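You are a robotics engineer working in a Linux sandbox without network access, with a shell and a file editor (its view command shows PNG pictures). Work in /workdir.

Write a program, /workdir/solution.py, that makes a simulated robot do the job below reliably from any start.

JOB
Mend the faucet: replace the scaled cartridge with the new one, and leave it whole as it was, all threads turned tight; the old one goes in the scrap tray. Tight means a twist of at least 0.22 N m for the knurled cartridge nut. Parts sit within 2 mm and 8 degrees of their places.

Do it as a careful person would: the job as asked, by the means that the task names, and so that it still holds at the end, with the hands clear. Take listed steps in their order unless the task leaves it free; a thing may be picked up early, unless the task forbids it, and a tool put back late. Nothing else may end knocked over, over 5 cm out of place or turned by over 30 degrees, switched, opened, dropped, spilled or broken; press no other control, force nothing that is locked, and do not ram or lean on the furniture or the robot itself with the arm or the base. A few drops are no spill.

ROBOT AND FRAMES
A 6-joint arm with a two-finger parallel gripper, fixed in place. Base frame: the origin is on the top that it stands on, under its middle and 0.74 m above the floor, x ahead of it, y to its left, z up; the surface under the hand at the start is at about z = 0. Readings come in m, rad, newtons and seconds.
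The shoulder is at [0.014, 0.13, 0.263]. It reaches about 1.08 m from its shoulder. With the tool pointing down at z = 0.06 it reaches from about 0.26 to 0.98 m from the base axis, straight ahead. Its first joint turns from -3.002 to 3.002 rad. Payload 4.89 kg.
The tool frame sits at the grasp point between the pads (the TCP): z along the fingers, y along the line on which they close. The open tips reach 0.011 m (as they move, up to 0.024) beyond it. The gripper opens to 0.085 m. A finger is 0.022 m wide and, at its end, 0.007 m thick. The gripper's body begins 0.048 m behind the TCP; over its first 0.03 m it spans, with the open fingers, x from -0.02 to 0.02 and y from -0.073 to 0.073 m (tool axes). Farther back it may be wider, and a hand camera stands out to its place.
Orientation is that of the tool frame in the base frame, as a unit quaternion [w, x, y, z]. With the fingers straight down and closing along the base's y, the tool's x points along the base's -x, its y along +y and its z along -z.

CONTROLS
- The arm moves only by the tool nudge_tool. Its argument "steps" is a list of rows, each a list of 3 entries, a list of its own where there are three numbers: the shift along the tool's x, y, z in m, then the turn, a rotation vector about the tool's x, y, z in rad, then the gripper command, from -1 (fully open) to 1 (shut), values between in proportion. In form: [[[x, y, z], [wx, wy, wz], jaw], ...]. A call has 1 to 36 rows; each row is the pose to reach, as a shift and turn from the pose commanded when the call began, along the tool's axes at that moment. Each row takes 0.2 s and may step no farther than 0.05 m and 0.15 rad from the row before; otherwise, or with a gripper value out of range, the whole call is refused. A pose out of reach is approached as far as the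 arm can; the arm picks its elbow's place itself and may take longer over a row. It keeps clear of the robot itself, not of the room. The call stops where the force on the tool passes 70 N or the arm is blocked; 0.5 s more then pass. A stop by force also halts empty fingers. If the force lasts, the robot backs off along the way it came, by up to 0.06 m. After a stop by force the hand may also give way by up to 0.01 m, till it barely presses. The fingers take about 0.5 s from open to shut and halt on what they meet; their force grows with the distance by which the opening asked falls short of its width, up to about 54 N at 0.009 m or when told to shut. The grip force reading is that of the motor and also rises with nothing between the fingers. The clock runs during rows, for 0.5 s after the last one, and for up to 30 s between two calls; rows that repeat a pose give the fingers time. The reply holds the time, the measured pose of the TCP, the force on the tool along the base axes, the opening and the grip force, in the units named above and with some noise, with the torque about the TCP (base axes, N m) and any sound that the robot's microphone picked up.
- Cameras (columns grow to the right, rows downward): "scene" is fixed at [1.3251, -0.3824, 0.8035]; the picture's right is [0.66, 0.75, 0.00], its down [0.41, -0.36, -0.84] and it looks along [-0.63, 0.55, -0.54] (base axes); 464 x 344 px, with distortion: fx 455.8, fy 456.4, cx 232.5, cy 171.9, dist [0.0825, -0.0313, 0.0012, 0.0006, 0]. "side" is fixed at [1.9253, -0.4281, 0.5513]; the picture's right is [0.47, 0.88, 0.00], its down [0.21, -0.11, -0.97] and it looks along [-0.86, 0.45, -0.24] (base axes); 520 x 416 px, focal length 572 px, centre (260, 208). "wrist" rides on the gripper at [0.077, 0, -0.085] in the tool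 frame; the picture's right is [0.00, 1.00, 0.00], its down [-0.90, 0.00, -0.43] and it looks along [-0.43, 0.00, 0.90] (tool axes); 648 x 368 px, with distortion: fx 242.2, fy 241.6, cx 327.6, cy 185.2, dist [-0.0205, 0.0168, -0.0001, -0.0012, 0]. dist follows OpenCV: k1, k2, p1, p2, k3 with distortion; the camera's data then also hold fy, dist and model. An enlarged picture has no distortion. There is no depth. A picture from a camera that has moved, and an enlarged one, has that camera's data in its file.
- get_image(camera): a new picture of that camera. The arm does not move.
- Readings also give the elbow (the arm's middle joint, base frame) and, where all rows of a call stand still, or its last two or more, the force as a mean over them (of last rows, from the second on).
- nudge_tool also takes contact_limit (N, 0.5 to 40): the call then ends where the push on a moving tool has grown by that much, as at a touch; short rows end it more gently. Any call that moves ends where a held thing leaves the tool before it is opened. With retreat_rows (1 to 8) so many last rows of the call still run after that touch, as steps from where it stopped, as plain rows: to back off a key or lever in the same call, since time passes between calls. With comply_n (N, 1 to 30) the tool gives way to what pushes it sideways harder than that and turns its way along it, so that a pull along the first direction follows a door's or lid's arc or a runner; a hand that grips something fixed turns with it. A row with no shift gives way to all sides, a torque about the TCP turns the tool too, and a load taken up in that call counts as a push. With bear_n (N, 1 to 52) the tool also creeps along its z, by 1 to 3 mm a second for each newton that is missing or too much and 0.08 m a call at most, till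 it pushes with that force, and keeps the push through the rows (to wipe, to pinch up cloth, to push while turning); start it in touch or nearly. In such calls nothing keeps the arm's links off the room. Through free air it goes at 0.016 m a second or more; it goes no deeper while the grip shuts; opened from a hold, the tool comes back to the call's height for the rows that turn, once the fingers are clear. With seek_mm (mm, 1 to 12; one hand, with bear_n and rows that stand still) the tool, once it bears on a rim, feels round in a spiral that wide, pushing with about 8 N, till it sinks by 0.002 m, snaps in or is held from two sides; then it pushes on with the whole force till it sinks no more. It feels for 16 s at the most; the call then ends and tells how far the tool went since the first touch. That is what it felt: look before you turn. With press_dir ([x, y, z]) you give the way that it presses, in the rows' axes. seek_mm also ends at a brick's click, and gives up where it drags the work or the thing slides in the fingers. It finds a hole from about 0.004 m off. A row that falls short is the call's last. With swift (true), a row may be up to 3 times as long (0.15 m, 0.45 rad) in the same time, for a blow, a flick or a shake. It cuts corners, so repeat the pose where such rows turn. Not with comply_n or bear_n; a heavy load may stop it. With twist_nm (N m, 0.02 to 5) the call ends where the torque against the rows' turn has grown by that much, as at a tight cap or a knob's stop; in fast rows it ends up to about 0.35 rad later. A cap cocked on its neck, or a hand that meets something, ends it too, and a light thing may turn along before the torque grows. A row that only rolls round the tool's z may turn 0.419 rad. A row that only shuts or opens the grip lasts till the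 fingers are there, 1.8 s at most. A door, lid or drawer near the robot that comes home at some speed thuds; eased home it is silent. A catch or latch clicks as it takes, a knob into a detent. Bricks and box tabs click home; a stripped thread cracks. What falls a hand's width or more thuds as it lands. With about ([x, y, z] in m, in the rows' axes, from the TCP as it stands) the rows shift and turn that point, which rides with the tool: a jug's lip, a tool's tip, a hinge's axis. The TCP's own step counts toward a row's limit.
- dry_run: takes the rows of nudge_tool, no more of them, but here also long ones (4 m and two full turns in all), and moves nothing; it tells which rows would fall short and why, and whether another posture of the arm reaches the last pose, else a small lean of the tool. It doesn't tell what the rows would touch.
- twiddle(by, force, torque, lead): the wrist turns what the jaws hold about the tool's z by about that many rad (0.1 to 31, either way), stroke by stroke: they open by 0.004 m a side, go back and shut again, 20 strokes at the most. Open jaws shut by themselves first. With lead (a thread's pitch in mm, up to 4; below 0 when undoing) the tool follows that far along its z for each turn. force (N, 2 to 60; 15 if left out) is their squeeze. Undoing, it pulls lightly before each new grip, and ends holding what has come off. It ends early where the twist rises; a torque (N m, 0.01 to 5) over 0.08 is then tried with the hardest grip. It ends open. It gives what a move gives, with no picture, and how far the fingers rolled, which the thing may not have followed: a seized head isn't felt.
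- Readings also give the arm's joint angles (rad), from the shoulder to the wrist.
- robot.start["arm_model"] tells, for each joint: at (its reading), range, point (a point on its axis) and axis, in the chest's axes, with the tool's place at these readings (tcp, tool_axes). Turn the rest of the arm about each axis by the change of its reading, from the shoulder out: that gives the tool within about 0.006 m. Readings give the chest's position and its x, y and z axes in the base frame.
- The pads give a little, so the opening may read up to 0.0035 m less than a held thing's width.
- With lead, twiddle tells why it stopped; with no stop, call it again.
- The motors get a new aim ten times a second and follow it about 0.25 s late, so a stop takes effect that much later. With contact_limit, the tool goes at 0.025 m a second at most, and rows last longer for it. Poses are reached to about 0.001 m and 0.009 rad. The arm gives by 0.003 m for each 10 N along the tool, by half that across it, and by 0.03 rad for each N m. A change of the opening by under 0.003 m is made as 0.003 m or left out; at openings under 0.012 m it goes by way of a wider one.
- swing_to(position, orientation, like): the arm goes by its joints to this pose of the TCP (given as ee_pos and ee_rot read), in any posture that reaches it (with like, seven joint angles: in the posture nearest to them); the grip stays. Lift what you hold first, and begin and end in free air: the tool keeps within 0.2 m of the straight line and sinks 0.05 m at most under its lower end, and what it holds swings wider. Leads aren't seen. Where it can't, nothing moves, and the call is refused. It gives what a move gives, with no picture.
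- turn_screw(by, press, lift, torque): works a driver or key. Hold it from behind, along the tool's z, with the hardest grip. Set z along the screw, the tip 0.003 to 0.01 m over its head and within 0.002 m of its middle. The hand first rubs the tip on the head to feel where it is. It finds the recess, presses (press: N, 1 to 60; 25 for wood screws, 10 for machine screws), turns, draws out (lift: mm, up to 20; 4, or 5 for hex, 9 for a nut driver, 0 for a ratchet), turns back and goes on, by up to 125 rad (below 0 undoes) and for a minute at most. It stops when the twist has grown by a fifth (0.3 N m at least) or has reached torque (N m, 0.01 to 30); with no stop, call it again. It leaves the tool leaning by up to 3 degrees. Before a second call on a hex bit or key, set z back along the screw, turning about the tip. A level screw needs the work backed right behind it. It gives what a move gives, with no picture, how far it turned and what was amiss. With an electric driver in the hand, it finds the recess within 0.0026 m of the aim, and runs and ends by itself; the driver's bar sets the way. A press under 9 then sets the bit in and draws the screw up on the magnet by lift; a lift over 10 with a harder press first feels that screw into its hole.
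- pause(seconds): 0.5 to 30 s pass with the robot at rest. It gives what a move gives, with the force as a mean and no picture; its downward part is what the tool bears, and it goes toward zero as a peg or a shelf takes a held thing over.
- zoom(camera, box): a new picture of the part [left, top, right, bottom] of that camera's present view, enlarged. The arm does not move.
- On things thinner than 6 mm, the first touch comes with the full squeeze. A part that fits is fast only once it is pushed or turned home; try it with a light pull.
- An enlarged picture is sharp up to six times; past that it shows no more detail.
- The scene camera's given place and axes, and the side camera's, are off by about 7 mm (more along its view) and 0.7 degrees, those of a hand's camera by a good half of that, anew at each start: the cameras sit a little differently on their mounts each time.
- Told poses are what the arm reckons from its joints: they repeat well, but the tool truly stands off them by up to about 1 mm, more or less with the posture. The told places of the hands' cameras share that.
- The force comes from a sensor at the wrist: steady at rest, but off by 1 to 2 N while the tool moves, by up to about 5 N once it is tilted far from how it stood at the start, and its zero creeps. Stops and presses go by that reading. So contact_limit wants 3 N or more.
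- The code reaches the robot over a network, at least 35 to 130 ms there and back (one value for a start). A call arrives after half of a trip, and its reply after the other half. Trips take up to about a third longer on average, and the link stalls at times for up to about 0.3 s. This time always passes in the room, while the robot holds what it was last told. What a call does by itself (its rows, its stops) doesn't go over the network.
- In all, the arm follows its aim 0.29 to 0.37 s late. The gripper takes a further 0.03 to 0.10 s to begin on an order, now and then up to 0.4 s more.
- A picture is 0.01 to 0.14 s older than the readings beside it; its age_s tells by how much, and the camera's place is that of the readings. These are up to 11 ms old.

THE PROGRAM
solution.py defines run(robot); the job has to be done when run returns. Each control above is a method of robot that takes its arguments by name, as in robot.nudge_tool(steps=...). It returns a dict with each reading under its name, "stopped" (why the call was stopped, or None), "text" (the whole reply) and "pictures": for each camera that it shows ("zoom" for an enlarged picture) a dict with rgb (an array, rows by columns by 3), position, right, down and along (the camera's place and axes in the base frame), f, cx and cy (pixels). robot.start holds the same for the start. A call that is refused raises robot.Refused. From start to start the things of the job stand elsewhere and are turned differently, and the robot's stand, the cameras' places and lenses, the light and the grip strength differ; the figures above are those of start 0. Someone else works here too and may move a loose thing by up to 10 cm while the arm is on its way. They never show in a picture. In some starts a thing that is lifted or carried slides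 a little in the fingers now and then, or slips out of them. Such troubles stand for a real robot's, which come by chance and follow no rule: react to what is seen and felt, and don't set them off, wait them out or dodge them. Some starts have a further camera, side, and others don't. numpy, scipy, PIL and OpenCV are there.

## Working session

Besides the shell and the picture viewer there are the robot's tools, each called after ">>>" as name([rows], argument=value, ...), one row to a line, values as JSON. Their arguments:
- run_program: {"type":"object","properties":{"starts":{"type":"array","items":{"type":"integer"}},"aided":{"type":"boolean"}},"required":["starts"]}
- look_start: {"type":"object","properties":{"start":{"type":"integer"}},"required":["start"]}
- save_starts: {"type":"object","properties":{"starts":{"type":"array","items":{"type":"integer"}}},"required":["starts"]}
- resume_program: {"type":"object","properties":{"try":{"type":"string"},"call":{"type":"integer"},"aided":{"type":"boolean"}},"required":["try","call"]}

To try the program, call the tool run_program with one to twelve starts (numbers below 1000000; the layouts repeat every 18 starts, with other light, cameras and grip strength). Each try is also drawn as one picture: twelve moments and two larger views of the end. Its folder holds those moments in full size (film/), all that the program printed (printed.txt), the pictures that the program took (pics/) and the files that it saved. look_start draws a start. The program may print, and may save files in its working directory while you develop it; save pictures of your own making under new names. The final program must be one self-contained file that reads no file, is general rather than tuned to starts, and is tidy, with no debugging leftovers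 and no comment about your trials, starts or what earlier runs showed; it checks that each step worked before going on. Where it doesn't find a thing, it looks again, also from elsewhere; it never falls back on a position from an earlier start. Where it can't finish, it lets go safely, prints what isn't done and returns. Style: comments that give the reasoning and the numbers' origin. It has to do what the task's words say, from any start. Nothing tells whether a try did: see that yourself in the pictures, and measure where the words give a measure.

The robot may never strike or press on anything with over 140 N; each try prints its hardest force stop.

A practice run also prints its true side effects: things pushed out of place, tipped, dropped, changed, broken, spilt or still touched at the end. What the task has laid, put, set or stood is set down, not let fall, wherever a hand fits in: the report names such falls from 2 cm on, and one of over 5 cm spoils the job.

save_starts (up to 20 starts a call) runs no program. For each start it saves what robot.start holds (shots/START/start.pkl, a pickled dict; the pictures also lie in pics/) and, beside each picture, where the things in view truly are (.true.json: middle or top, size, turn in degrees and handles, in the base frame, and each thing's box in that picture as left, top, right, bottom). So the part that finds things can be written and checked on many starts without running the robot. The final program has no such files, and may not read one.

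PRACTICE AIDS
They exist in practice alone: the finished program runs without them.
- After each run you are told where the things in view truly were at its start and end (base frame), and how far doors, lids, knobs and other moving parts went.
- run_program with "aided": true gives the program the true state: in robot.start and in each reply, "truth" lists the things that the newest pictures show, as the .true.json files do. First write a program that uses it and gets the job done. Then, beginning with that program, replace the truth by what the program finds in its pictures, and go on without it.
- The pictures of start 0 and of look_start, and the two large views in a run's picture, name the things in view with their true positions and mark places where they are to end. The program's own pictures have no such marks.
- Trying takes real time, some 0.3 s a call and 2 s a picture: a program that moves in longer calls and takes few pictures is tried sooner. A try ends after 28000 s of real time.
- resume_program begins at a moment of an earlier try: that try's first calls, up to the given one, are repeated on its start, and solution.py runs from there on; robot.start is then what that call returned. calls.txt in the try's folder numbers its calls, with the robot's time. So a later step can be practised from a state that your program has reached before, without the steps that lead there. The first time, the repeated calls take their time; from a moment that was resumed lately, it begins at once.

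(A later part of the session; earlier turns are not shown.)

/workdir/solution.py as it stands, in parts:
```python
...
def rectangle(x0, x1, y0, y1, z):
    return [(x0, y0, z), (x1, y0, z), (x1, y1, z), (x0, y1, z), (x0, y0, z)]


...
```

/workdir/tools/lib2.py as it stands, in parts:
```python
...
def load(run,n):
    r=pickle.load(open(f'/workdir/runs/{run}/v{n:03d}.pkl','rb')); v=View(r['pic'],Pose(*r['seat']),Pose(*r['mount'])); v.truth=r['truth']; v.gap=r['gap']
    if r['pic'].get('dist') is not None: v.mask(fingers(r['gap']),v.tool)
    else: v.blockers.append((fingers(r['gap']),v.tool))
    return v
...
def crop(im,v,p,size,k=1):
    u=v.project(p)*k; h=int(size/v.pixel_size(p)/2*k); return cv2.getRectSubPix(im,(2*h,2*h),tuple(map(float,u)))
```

View /workdir/runs/041_start213/film.png

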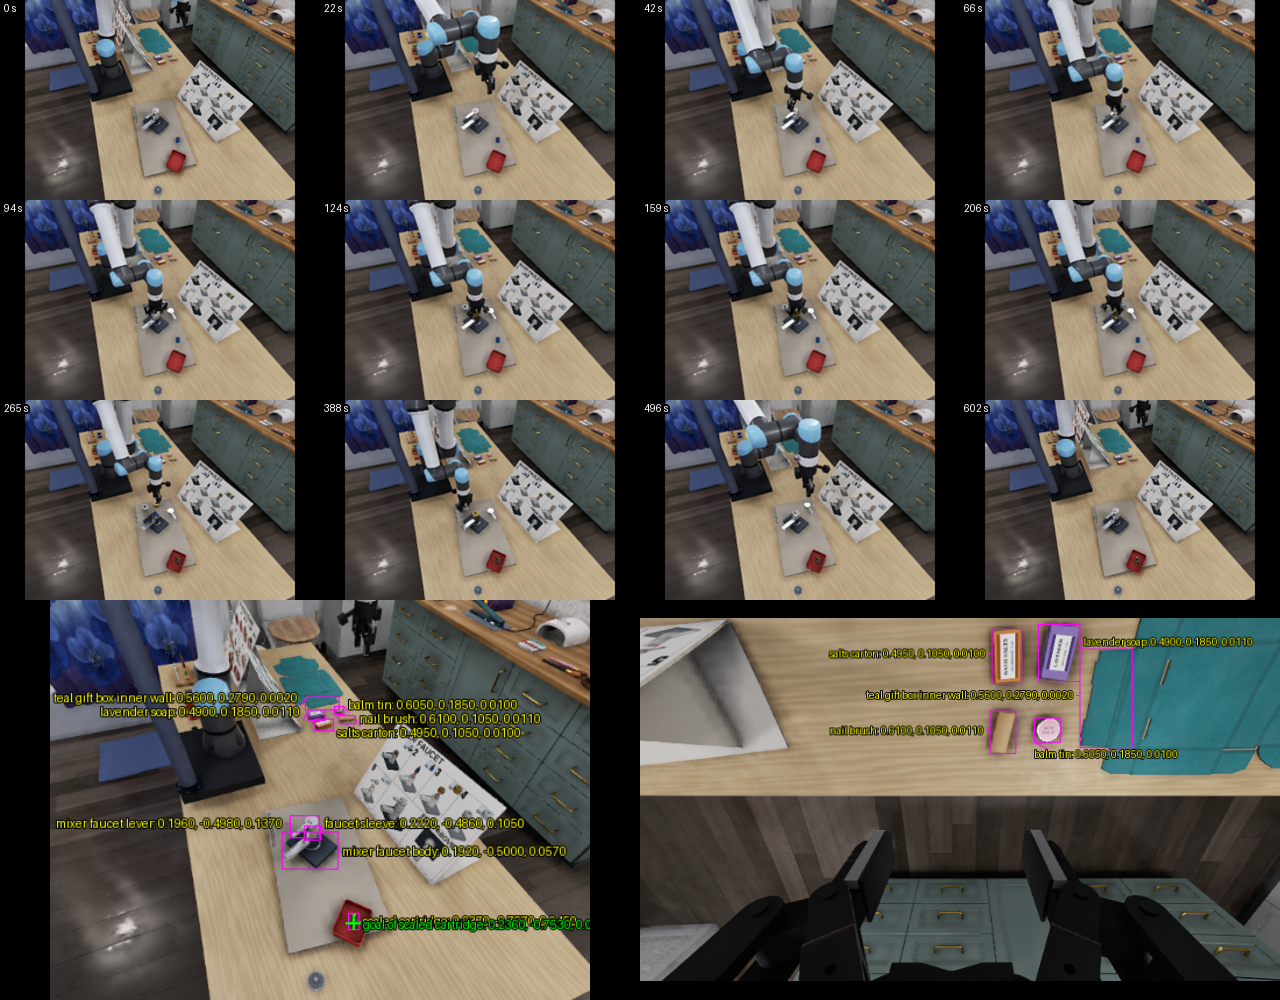

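```bash
cd /workdir; head -40 runs/041_start213/calls.txt | tr '\n' ';'; echo; ls runs/041_start213/pics | tr '\n' ' ' | cut -c1-900; echo; ls shots | tr '\n' ' '; echo; ls -d runs/*_start* | awk -F'start' '{ if ($2%18==14 || $2%18==15) print $0, $2%18}' | tr '\n' ' '; grep -h "LEAF" runs/03[0-2]*/log.txt | grep -v "LEAFLET \[\]" | cut -c1-150 | head -50
```

```text
1 0.1 s get_image;2 0.4 s dry_run;3 0.5 s dry_run;4 8.5 s nudge_tool;5 16.3 s nudge_tool;6 16.4 s get_image;7 16.6 s zoom;8 16.7 s dry_run;9 16.8 s dry_run;10 20.4 s nudge_tool;11 20.5 s get_image;12 20.6 s zoom;13 20.9 s dry_run;14 21.0 s dry_run;15 22.5 s nudge_tool;16 23.4 s nudge_tool;17 23.5 s get_image;18 23.9 s dry_run;19 24.0 s dry_run;20 25.9 s nudge_tool;21 26.0 s get_image;22 26.1 s zoom;23 26.2 s dry_run;24 26.4 s dry_run;25 29.9 s nudge_tool;26 30.0 s get_image;27 30.1 s zoom;28 30.5 s dry_run;29 30.6 s dry_run;30 33.5 s nudge_tool;31 33.6 s zoom;32 33.7 s dry_run;33 33.8 s dry_run;34 36.2 s nudge_tool;35 36.3 s zoom;36 36.4 s dry_run;37 36.5 s dry_run;38 39.7 s nudge_tool;39 39.8 s zoom;40 39.9 s dry_run;
000_scene.json 000_scene.png 000_side.json 000_side.png 000_wrist.json 000_wrist.png 001_scene.json 001_scene.png 008_wrist.json 008_wrist.png 009_zoom.json 009_zoom.png 013_wrist.json 013_wrist.png 014_zoom.json 014_zoom.png 020_scene.json 020_scene.png 024_wrist.json 024_wrist.png 025_zoom.json 025_zoom.png 030_wrist.json 030_wrist.png 031_zoom.json 031_zoom.png 035_zoom.json 035_zoom.png 040_zoom.json 040_zoom.png 044_zoom.json 044_zoom.png 049_zoom.json 049_zoom.png 054_zoom.json 054_zoom.png 058_zoom.json 058_zoom.png 063_zoom.json 063_zoom.png 080_zoom.json 080_zoom.png 085_zoom.json 085_zoom.png 101_zoom.json 101_zoom.png 106_zoom.json 106_zoom.png 154_zoom.json 154_zoom.png 158_zoom.json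 158_zoom.png 168_wrist.json 168_wrist.png 177_zoom.json 177_zoom.png 183_zoom.json 183_zoom.png 191_zoom.json 191_zoom.png 192_zoom.json 192_zoom.png 201_zoom.json 201_zoom.png 207_zoom.json 207_

0 1 10 11 12 13 14 15 16 17 18 19 2 20 21 22 23 24 25 26 27 28 29 3 30 31 32 33 34 35 4 5 6 7 8 9 
runs/014_start14 14 runs/014_start15 15 runs/020_start15 15 runs/022_start50 14 runs/023_start14 14 runs/024_start14 14 runs/025_start104 14 runs/025_start50 14 runs/025_start68 14 runs/025_start86 14 runs/026_start104 14 runs/026_start122 14 runs/026_start51 15 runs/031_start105 15 runs/032_start105 15 runs/033_start105 15 runs/034_start105 15 runs/041_start212 14 runs/041_start213 15 
```

```bash
cd /workdir; python - <<'EOF'
import json,glob
from PIL import Image, ImageDraw
d='runs/041_start213/'
for n in ('000_wrist','008_wrist','013_wrist','024_wrist','030_wrist'):
    j=json.load(open(d+'pics/'+n+'.json')); print(n,{k:j[k] for k in ('position','along') if k in j})
print(json.load(open(d+'pics/001_scene.json')))
M=Image.new('RGB',(1400,1060))
for i,n in enumerate(('001_scene','020_scene')):
    M.paste(Image.open(d+'pics/'+n+'.png').convert('RGB').resize((696,516)),(700*i,0))
for i,n in enumerate(('000_wrist','008_wrist','013_wrist')):
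    M.paste(Image.open(d+'pics/'+n+'.png').convert('RGB').resize((464,264)),(466*i,520))
fs=sorted(glob.glob(d+'film/*.png'))
for i,k in enumerate((0,1,2,4,8,9,11)):
    im=Image.open(fs[k]).convert('RGB'); W,H=im.size
    c=im.crop((int(W*.25),0,int(W*.55),int(H*.55))).resize((198,270)); ImageDraw.Draw(c).text((2,2),fs[k][-11:],fill='red'); M.paste(c,(200*i,790))
M.save('view/leaf213.png')
EOF
grep -h "LEAF" runs/02[3-6]_start{14,50,68,86,104,122,51}/log.txt runs/03*_start105/log.txt 2>/dev/null | cut -c1-110 | head -90
```

```text
000_wrist {'position': [0.5361, 0.0338, 0.4369], 'along': [0.4295, 0.0011, -0.903]}
008_wrist {'position': [0.1188, -0.5235, 0.4438], 'along': [0.4258, -0.0709, -0.902]}
013_wrist {'position': [0.33, -0.557, 0.4442], 'along': [-0.4298, 0.0693, -0.9002]}
024_wrist {'position': [0.3293, -0.5627, 0.4442], 'along': [-0.4278, 0.067, -0.9014]}
030_wrist {'position': [0.1179, -0.5288, 0.4447], 'along': [0.4243, -0.066, -0.9032]}
{'position': [0.0277, -1.0423, 0.9064], 'right': [0.9292, -0.3695, 0.0], 'down': [-0.2781, -0.6994, -0.6584], 'along': [0.2433, 0.6118, -0.7526], 'f': 289.3, 'cx': 232.5, 'cy': 171.9, 'fy': 289.7, 'dist': [0.0825, -0.0313, 0.0012, 0.0006, 0], 'model': 'radial', 'age_s': 0.083}
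[562] LEAFLET [('gift box leaflet', [0.313, 0.294, 0.133], 91.0)]
[561] LEAFLET [('gift box leaflet', [0.316, 0.244, 0.133], 94.0)]
[610] LEAFLET [('gift box leaflet', [0.317, 0.265, 0.133], 94.0)]
[508] LEAFLET []
[26] LEAF q1=-70 []
[29] LEAF q1=-78 []
[32] LEAF q1=-86 []
[36] LEAF q1=-78 []
[42] LEAF q1=-65 []
[45] LEAF q1=-75 []
[50] LEAF q1=-78 []
[56] LEAF q1=-78 []
[70] LEAF q1=-80 []
[79] LEAF q1=-78 []
[86] LEAF q1=-78 []
[102] LEAF q1=-86 []
[110] LEAF q1=-78 []
[117] LEAF q1=-78 []
[186] LEAF q1=-73 []
[194] LEAF q1=-78 []
[200] LEAF q1=-78 []
[207] LEAF q1=-80 []
[215] LEAF q1=-81 []
[230] LEAF q1=-70 []
[236] LEAF q1=-70 []
[241] LEAF q1=-77 []
[244] LEAF q1=-78 []
[253] LEAF q1=-78 []
[264] LEAF q1=-73 []
[269] LEAF q1=-73 []
[274] LEAF q1=-73 []
[277] LEAF q1=-78 []
[285] LEAF q1=-78 []
[392] LEAF q1=-78 []
[402] LEAF q1=-86 []
[408] LEAF q1=-86 []
[413] LEAF q1=-80 []
[416] LEAF q1=-78 []
[429] LEAF q1=-78 []
[444] LEAF q1=-78 []
[453] LEAF q1=-80 []
[459] LEAF q1=-80 []
[464] LEAF q1=-77 []
[468] LEAF q1=-78 []
[480] LEAF q1=-78 []
[496] LEAF q1=-78 []
[500] LEAF q1=-77 []
[503] LEAF q1=-89 []
[507] LEAF q1=-76 []
[532] LEAF q1=-1 ([0.316, 0.247, 0.133], 94.0, 0)
[532] LEAFLET [('gift box leaflet', [0.316, 0.247, 0.133], 94.0)]
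[25] LEAF q1=-70 []
[28] LEAF q1=-78 []
[31] LEAF q1=-86 []
[33] LEAF q1=-78 []
[39] LEAF q1=-65 []
[42] LEAF q1=-75 []
[46] LEAF q1=-78 []
[51] LEAF q1=-78 []
[64] LEAF q1=-80 []
[72] LEAF q1=-78 []
[78] LEAF q1=-78 []
[93] LEAF q1=-85 []
[100] LEAF q1=-78 []
[106] LEAF q1=-78 []
[173] LEAF q1=-72 []
[180] LEAF q1=-78 []
[185] LEAF q1=-78 []
[191] LEAF q1=-80 []
[199] LEAF q1=-81 []
[213] LEAF q1=-70 []
[218] LEAF q1=-70 []
[223] LEAF q1=-77 []
[225] LEAF q1=-78 []
[232] LEAF q1=-78 []
[242] LEAF q1=-73 []
[246] LEAF q1=-72 []
[251] LEAF q1=-73 []
[254] LEAF q1=-78 []
[261] LEAF q1=-78 []
[361] LEAF q1=-78 []
[370] LEAF q1=-86 []
[375] LEAF q1=-85 []
[380] LEAF q1=-80 []
[382] LEAF q1=-78 []
[390] LEAF q1=-78 []
[399] LEAF q1=-80 []
[404] LEAF q1=-80 []
[409] LEAF q1=-77 []
[412] LEAF q1=-77 []
```

View /workdir/view/leaf213.png

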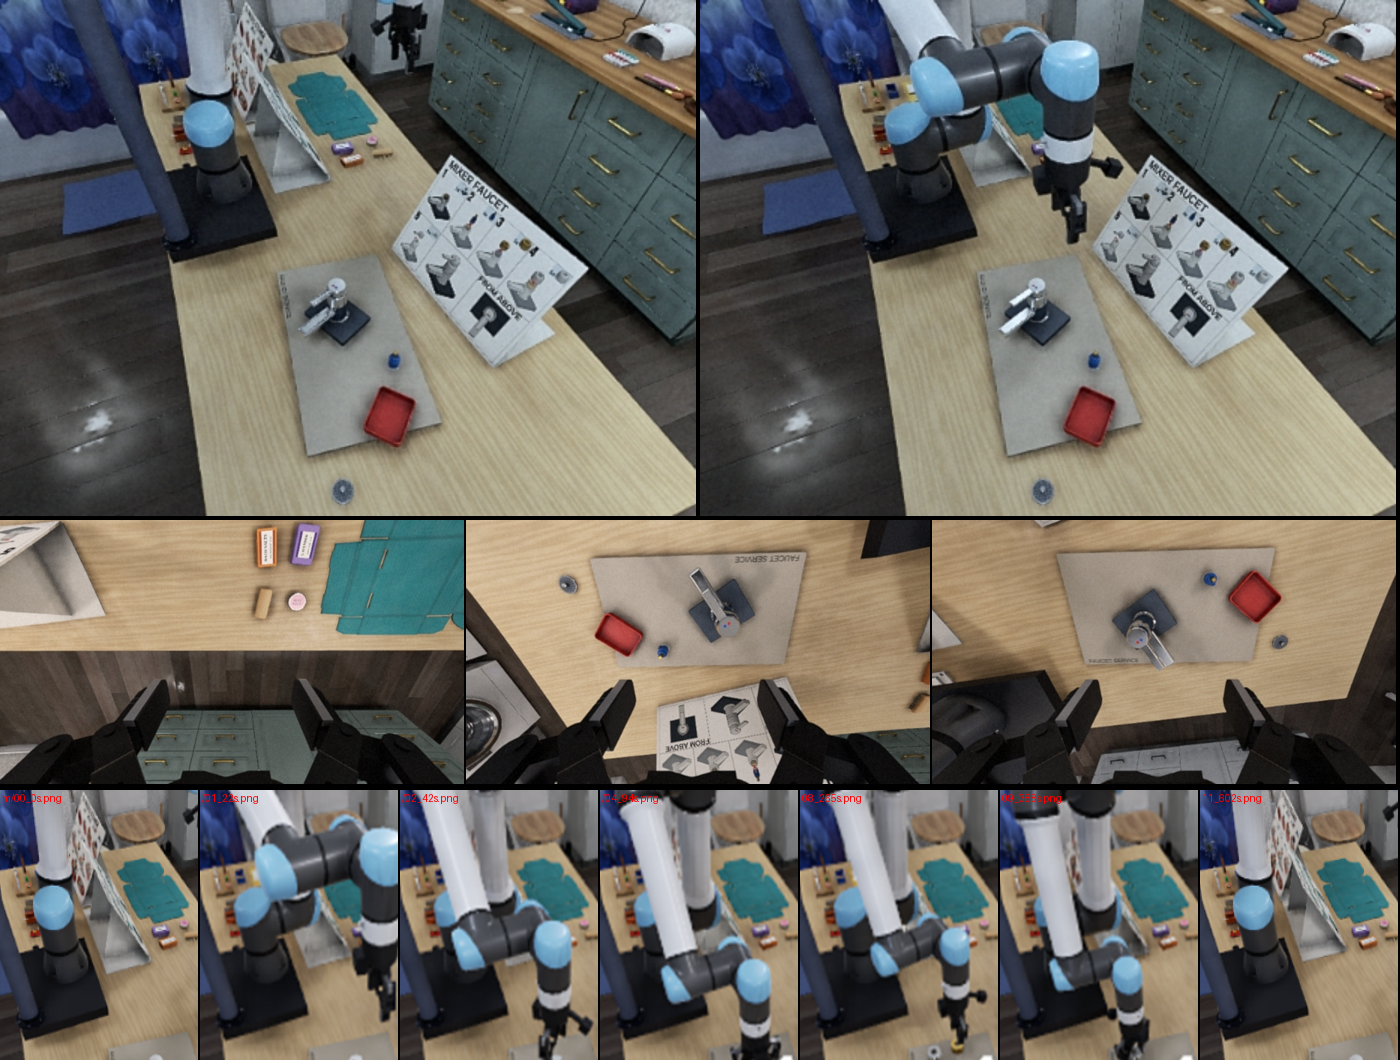

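```bash
cd /workdir; python - <<'EOF'
import glob
from PIL import Image, ImageDraw
ds=sorted(glob.glob('runs/036_start*'))+sorted(glob.glob('runs/041_start*'))
M=Image.new('RGB',(6*300,4*260))
for i,d in enumerate(ds):
    im=Image.open(sorted(glob.glob(d+'/film/*.png'))[-1]).convert('RGB'); W,H=im.size
    c=im.crop((int(W*.25),int(H*.26),int(W*.75),int(H*.95))).resize((298,258),Image.LANCZOS)
    dr=ImageDraw.Draw(c); dr.rectangle((0,0,26,14),fill='black'); dr.text((3,2),d[-3:],fill='white'); M.paste(c,(i%6*300,i//6*260))
M.save('view/ends_final.png')
EOF
for d in runs/036_start* runs/041_start*; do cmp -s solution.py $d/solution.py || echo differs $d; done; echo compared; grep -n "^import\|^from" solution.py; grep -c "open(" solution.py; cat runs/036_start*/printed.txt runs/041_start*/printed.txt | cut -c1-70 | sort | uniq -c
```

```text
compared
9:import contextlib
10:import copy
11:import itertools
12:from operator import itemgetter
14:import cv2
15:import numpy as np
16:from scipy.optimize import least_squares
17:from scipy.spatial.transform import Rotation
0
      1 Setback: the arm was stopped (stopped in row 5: the arm was blocked (u
      1 Setback: the fingers didn't close on the lever
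      1 Setback: the fingers didn't close on the sleeve
      1 Setback: the lever has moved
      2 Setback: the lever isn't to be seen
      4 Setback: the part slipped out of the fingers
      1 Setback: the sleeve isn't to be seen
     24 The faucet is mended.
```

View /workdir/view/ends_final.png

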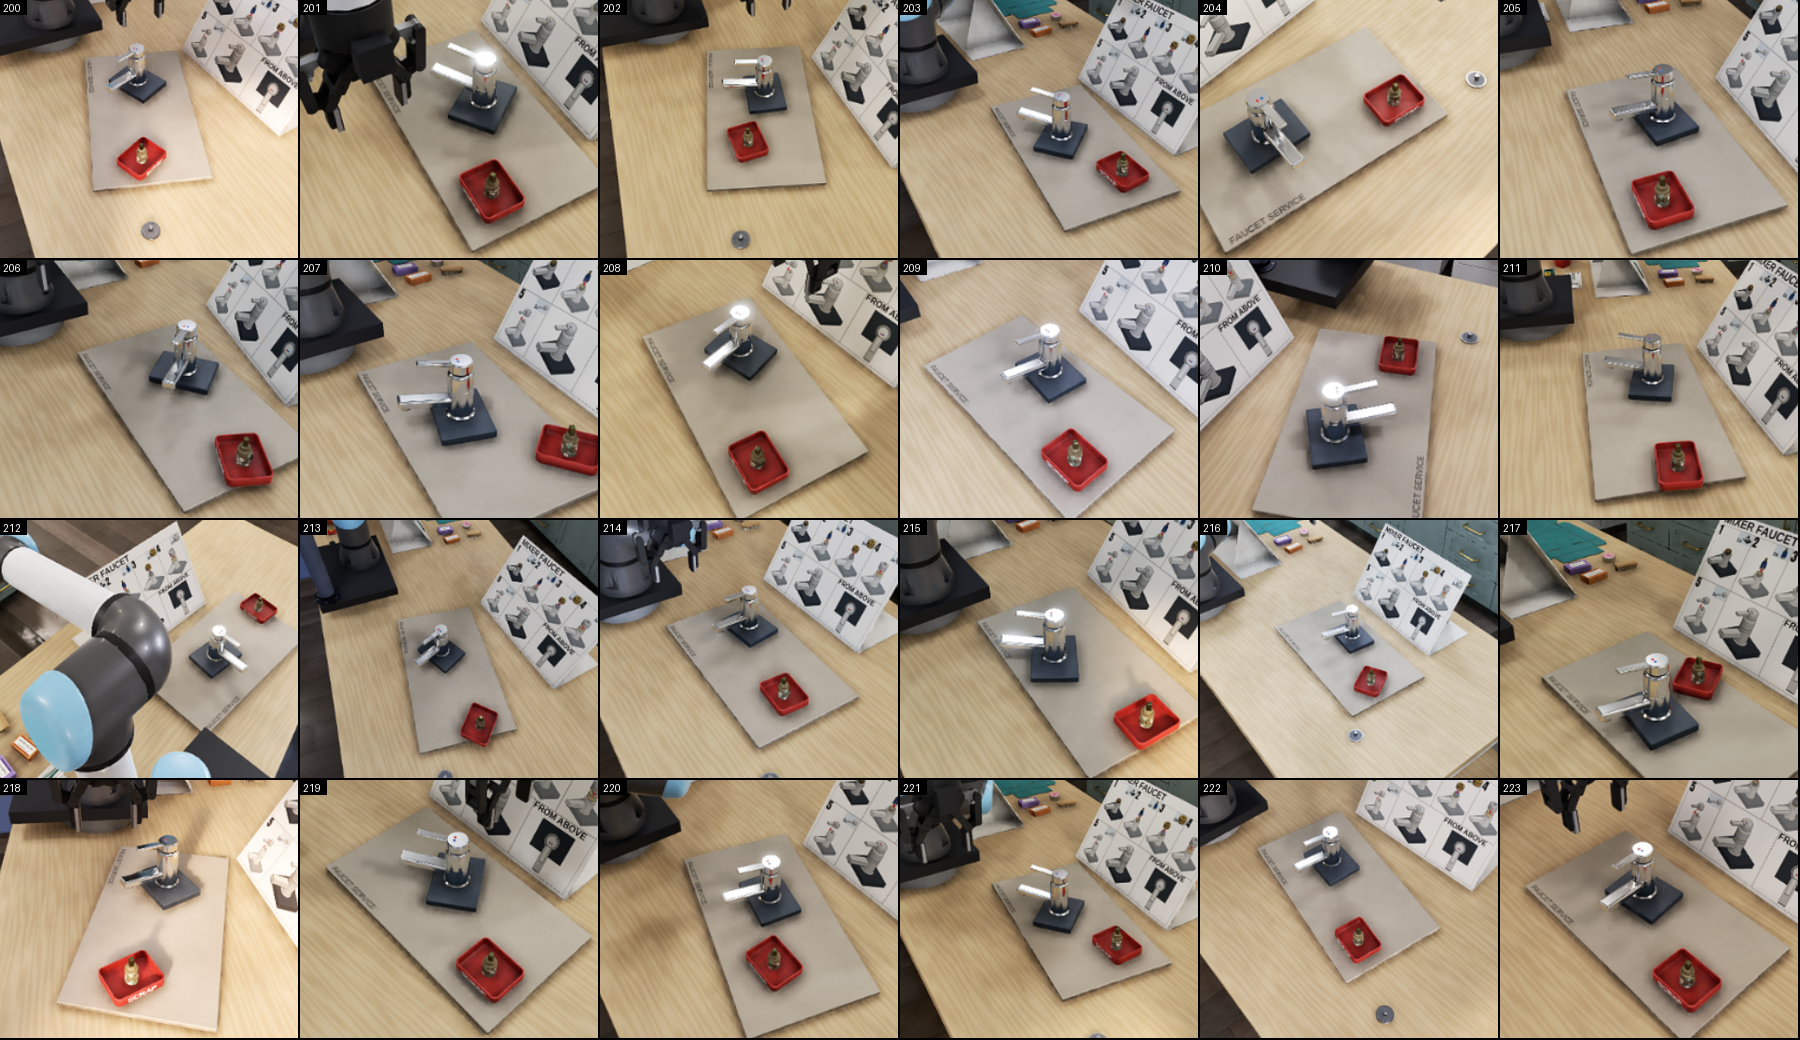

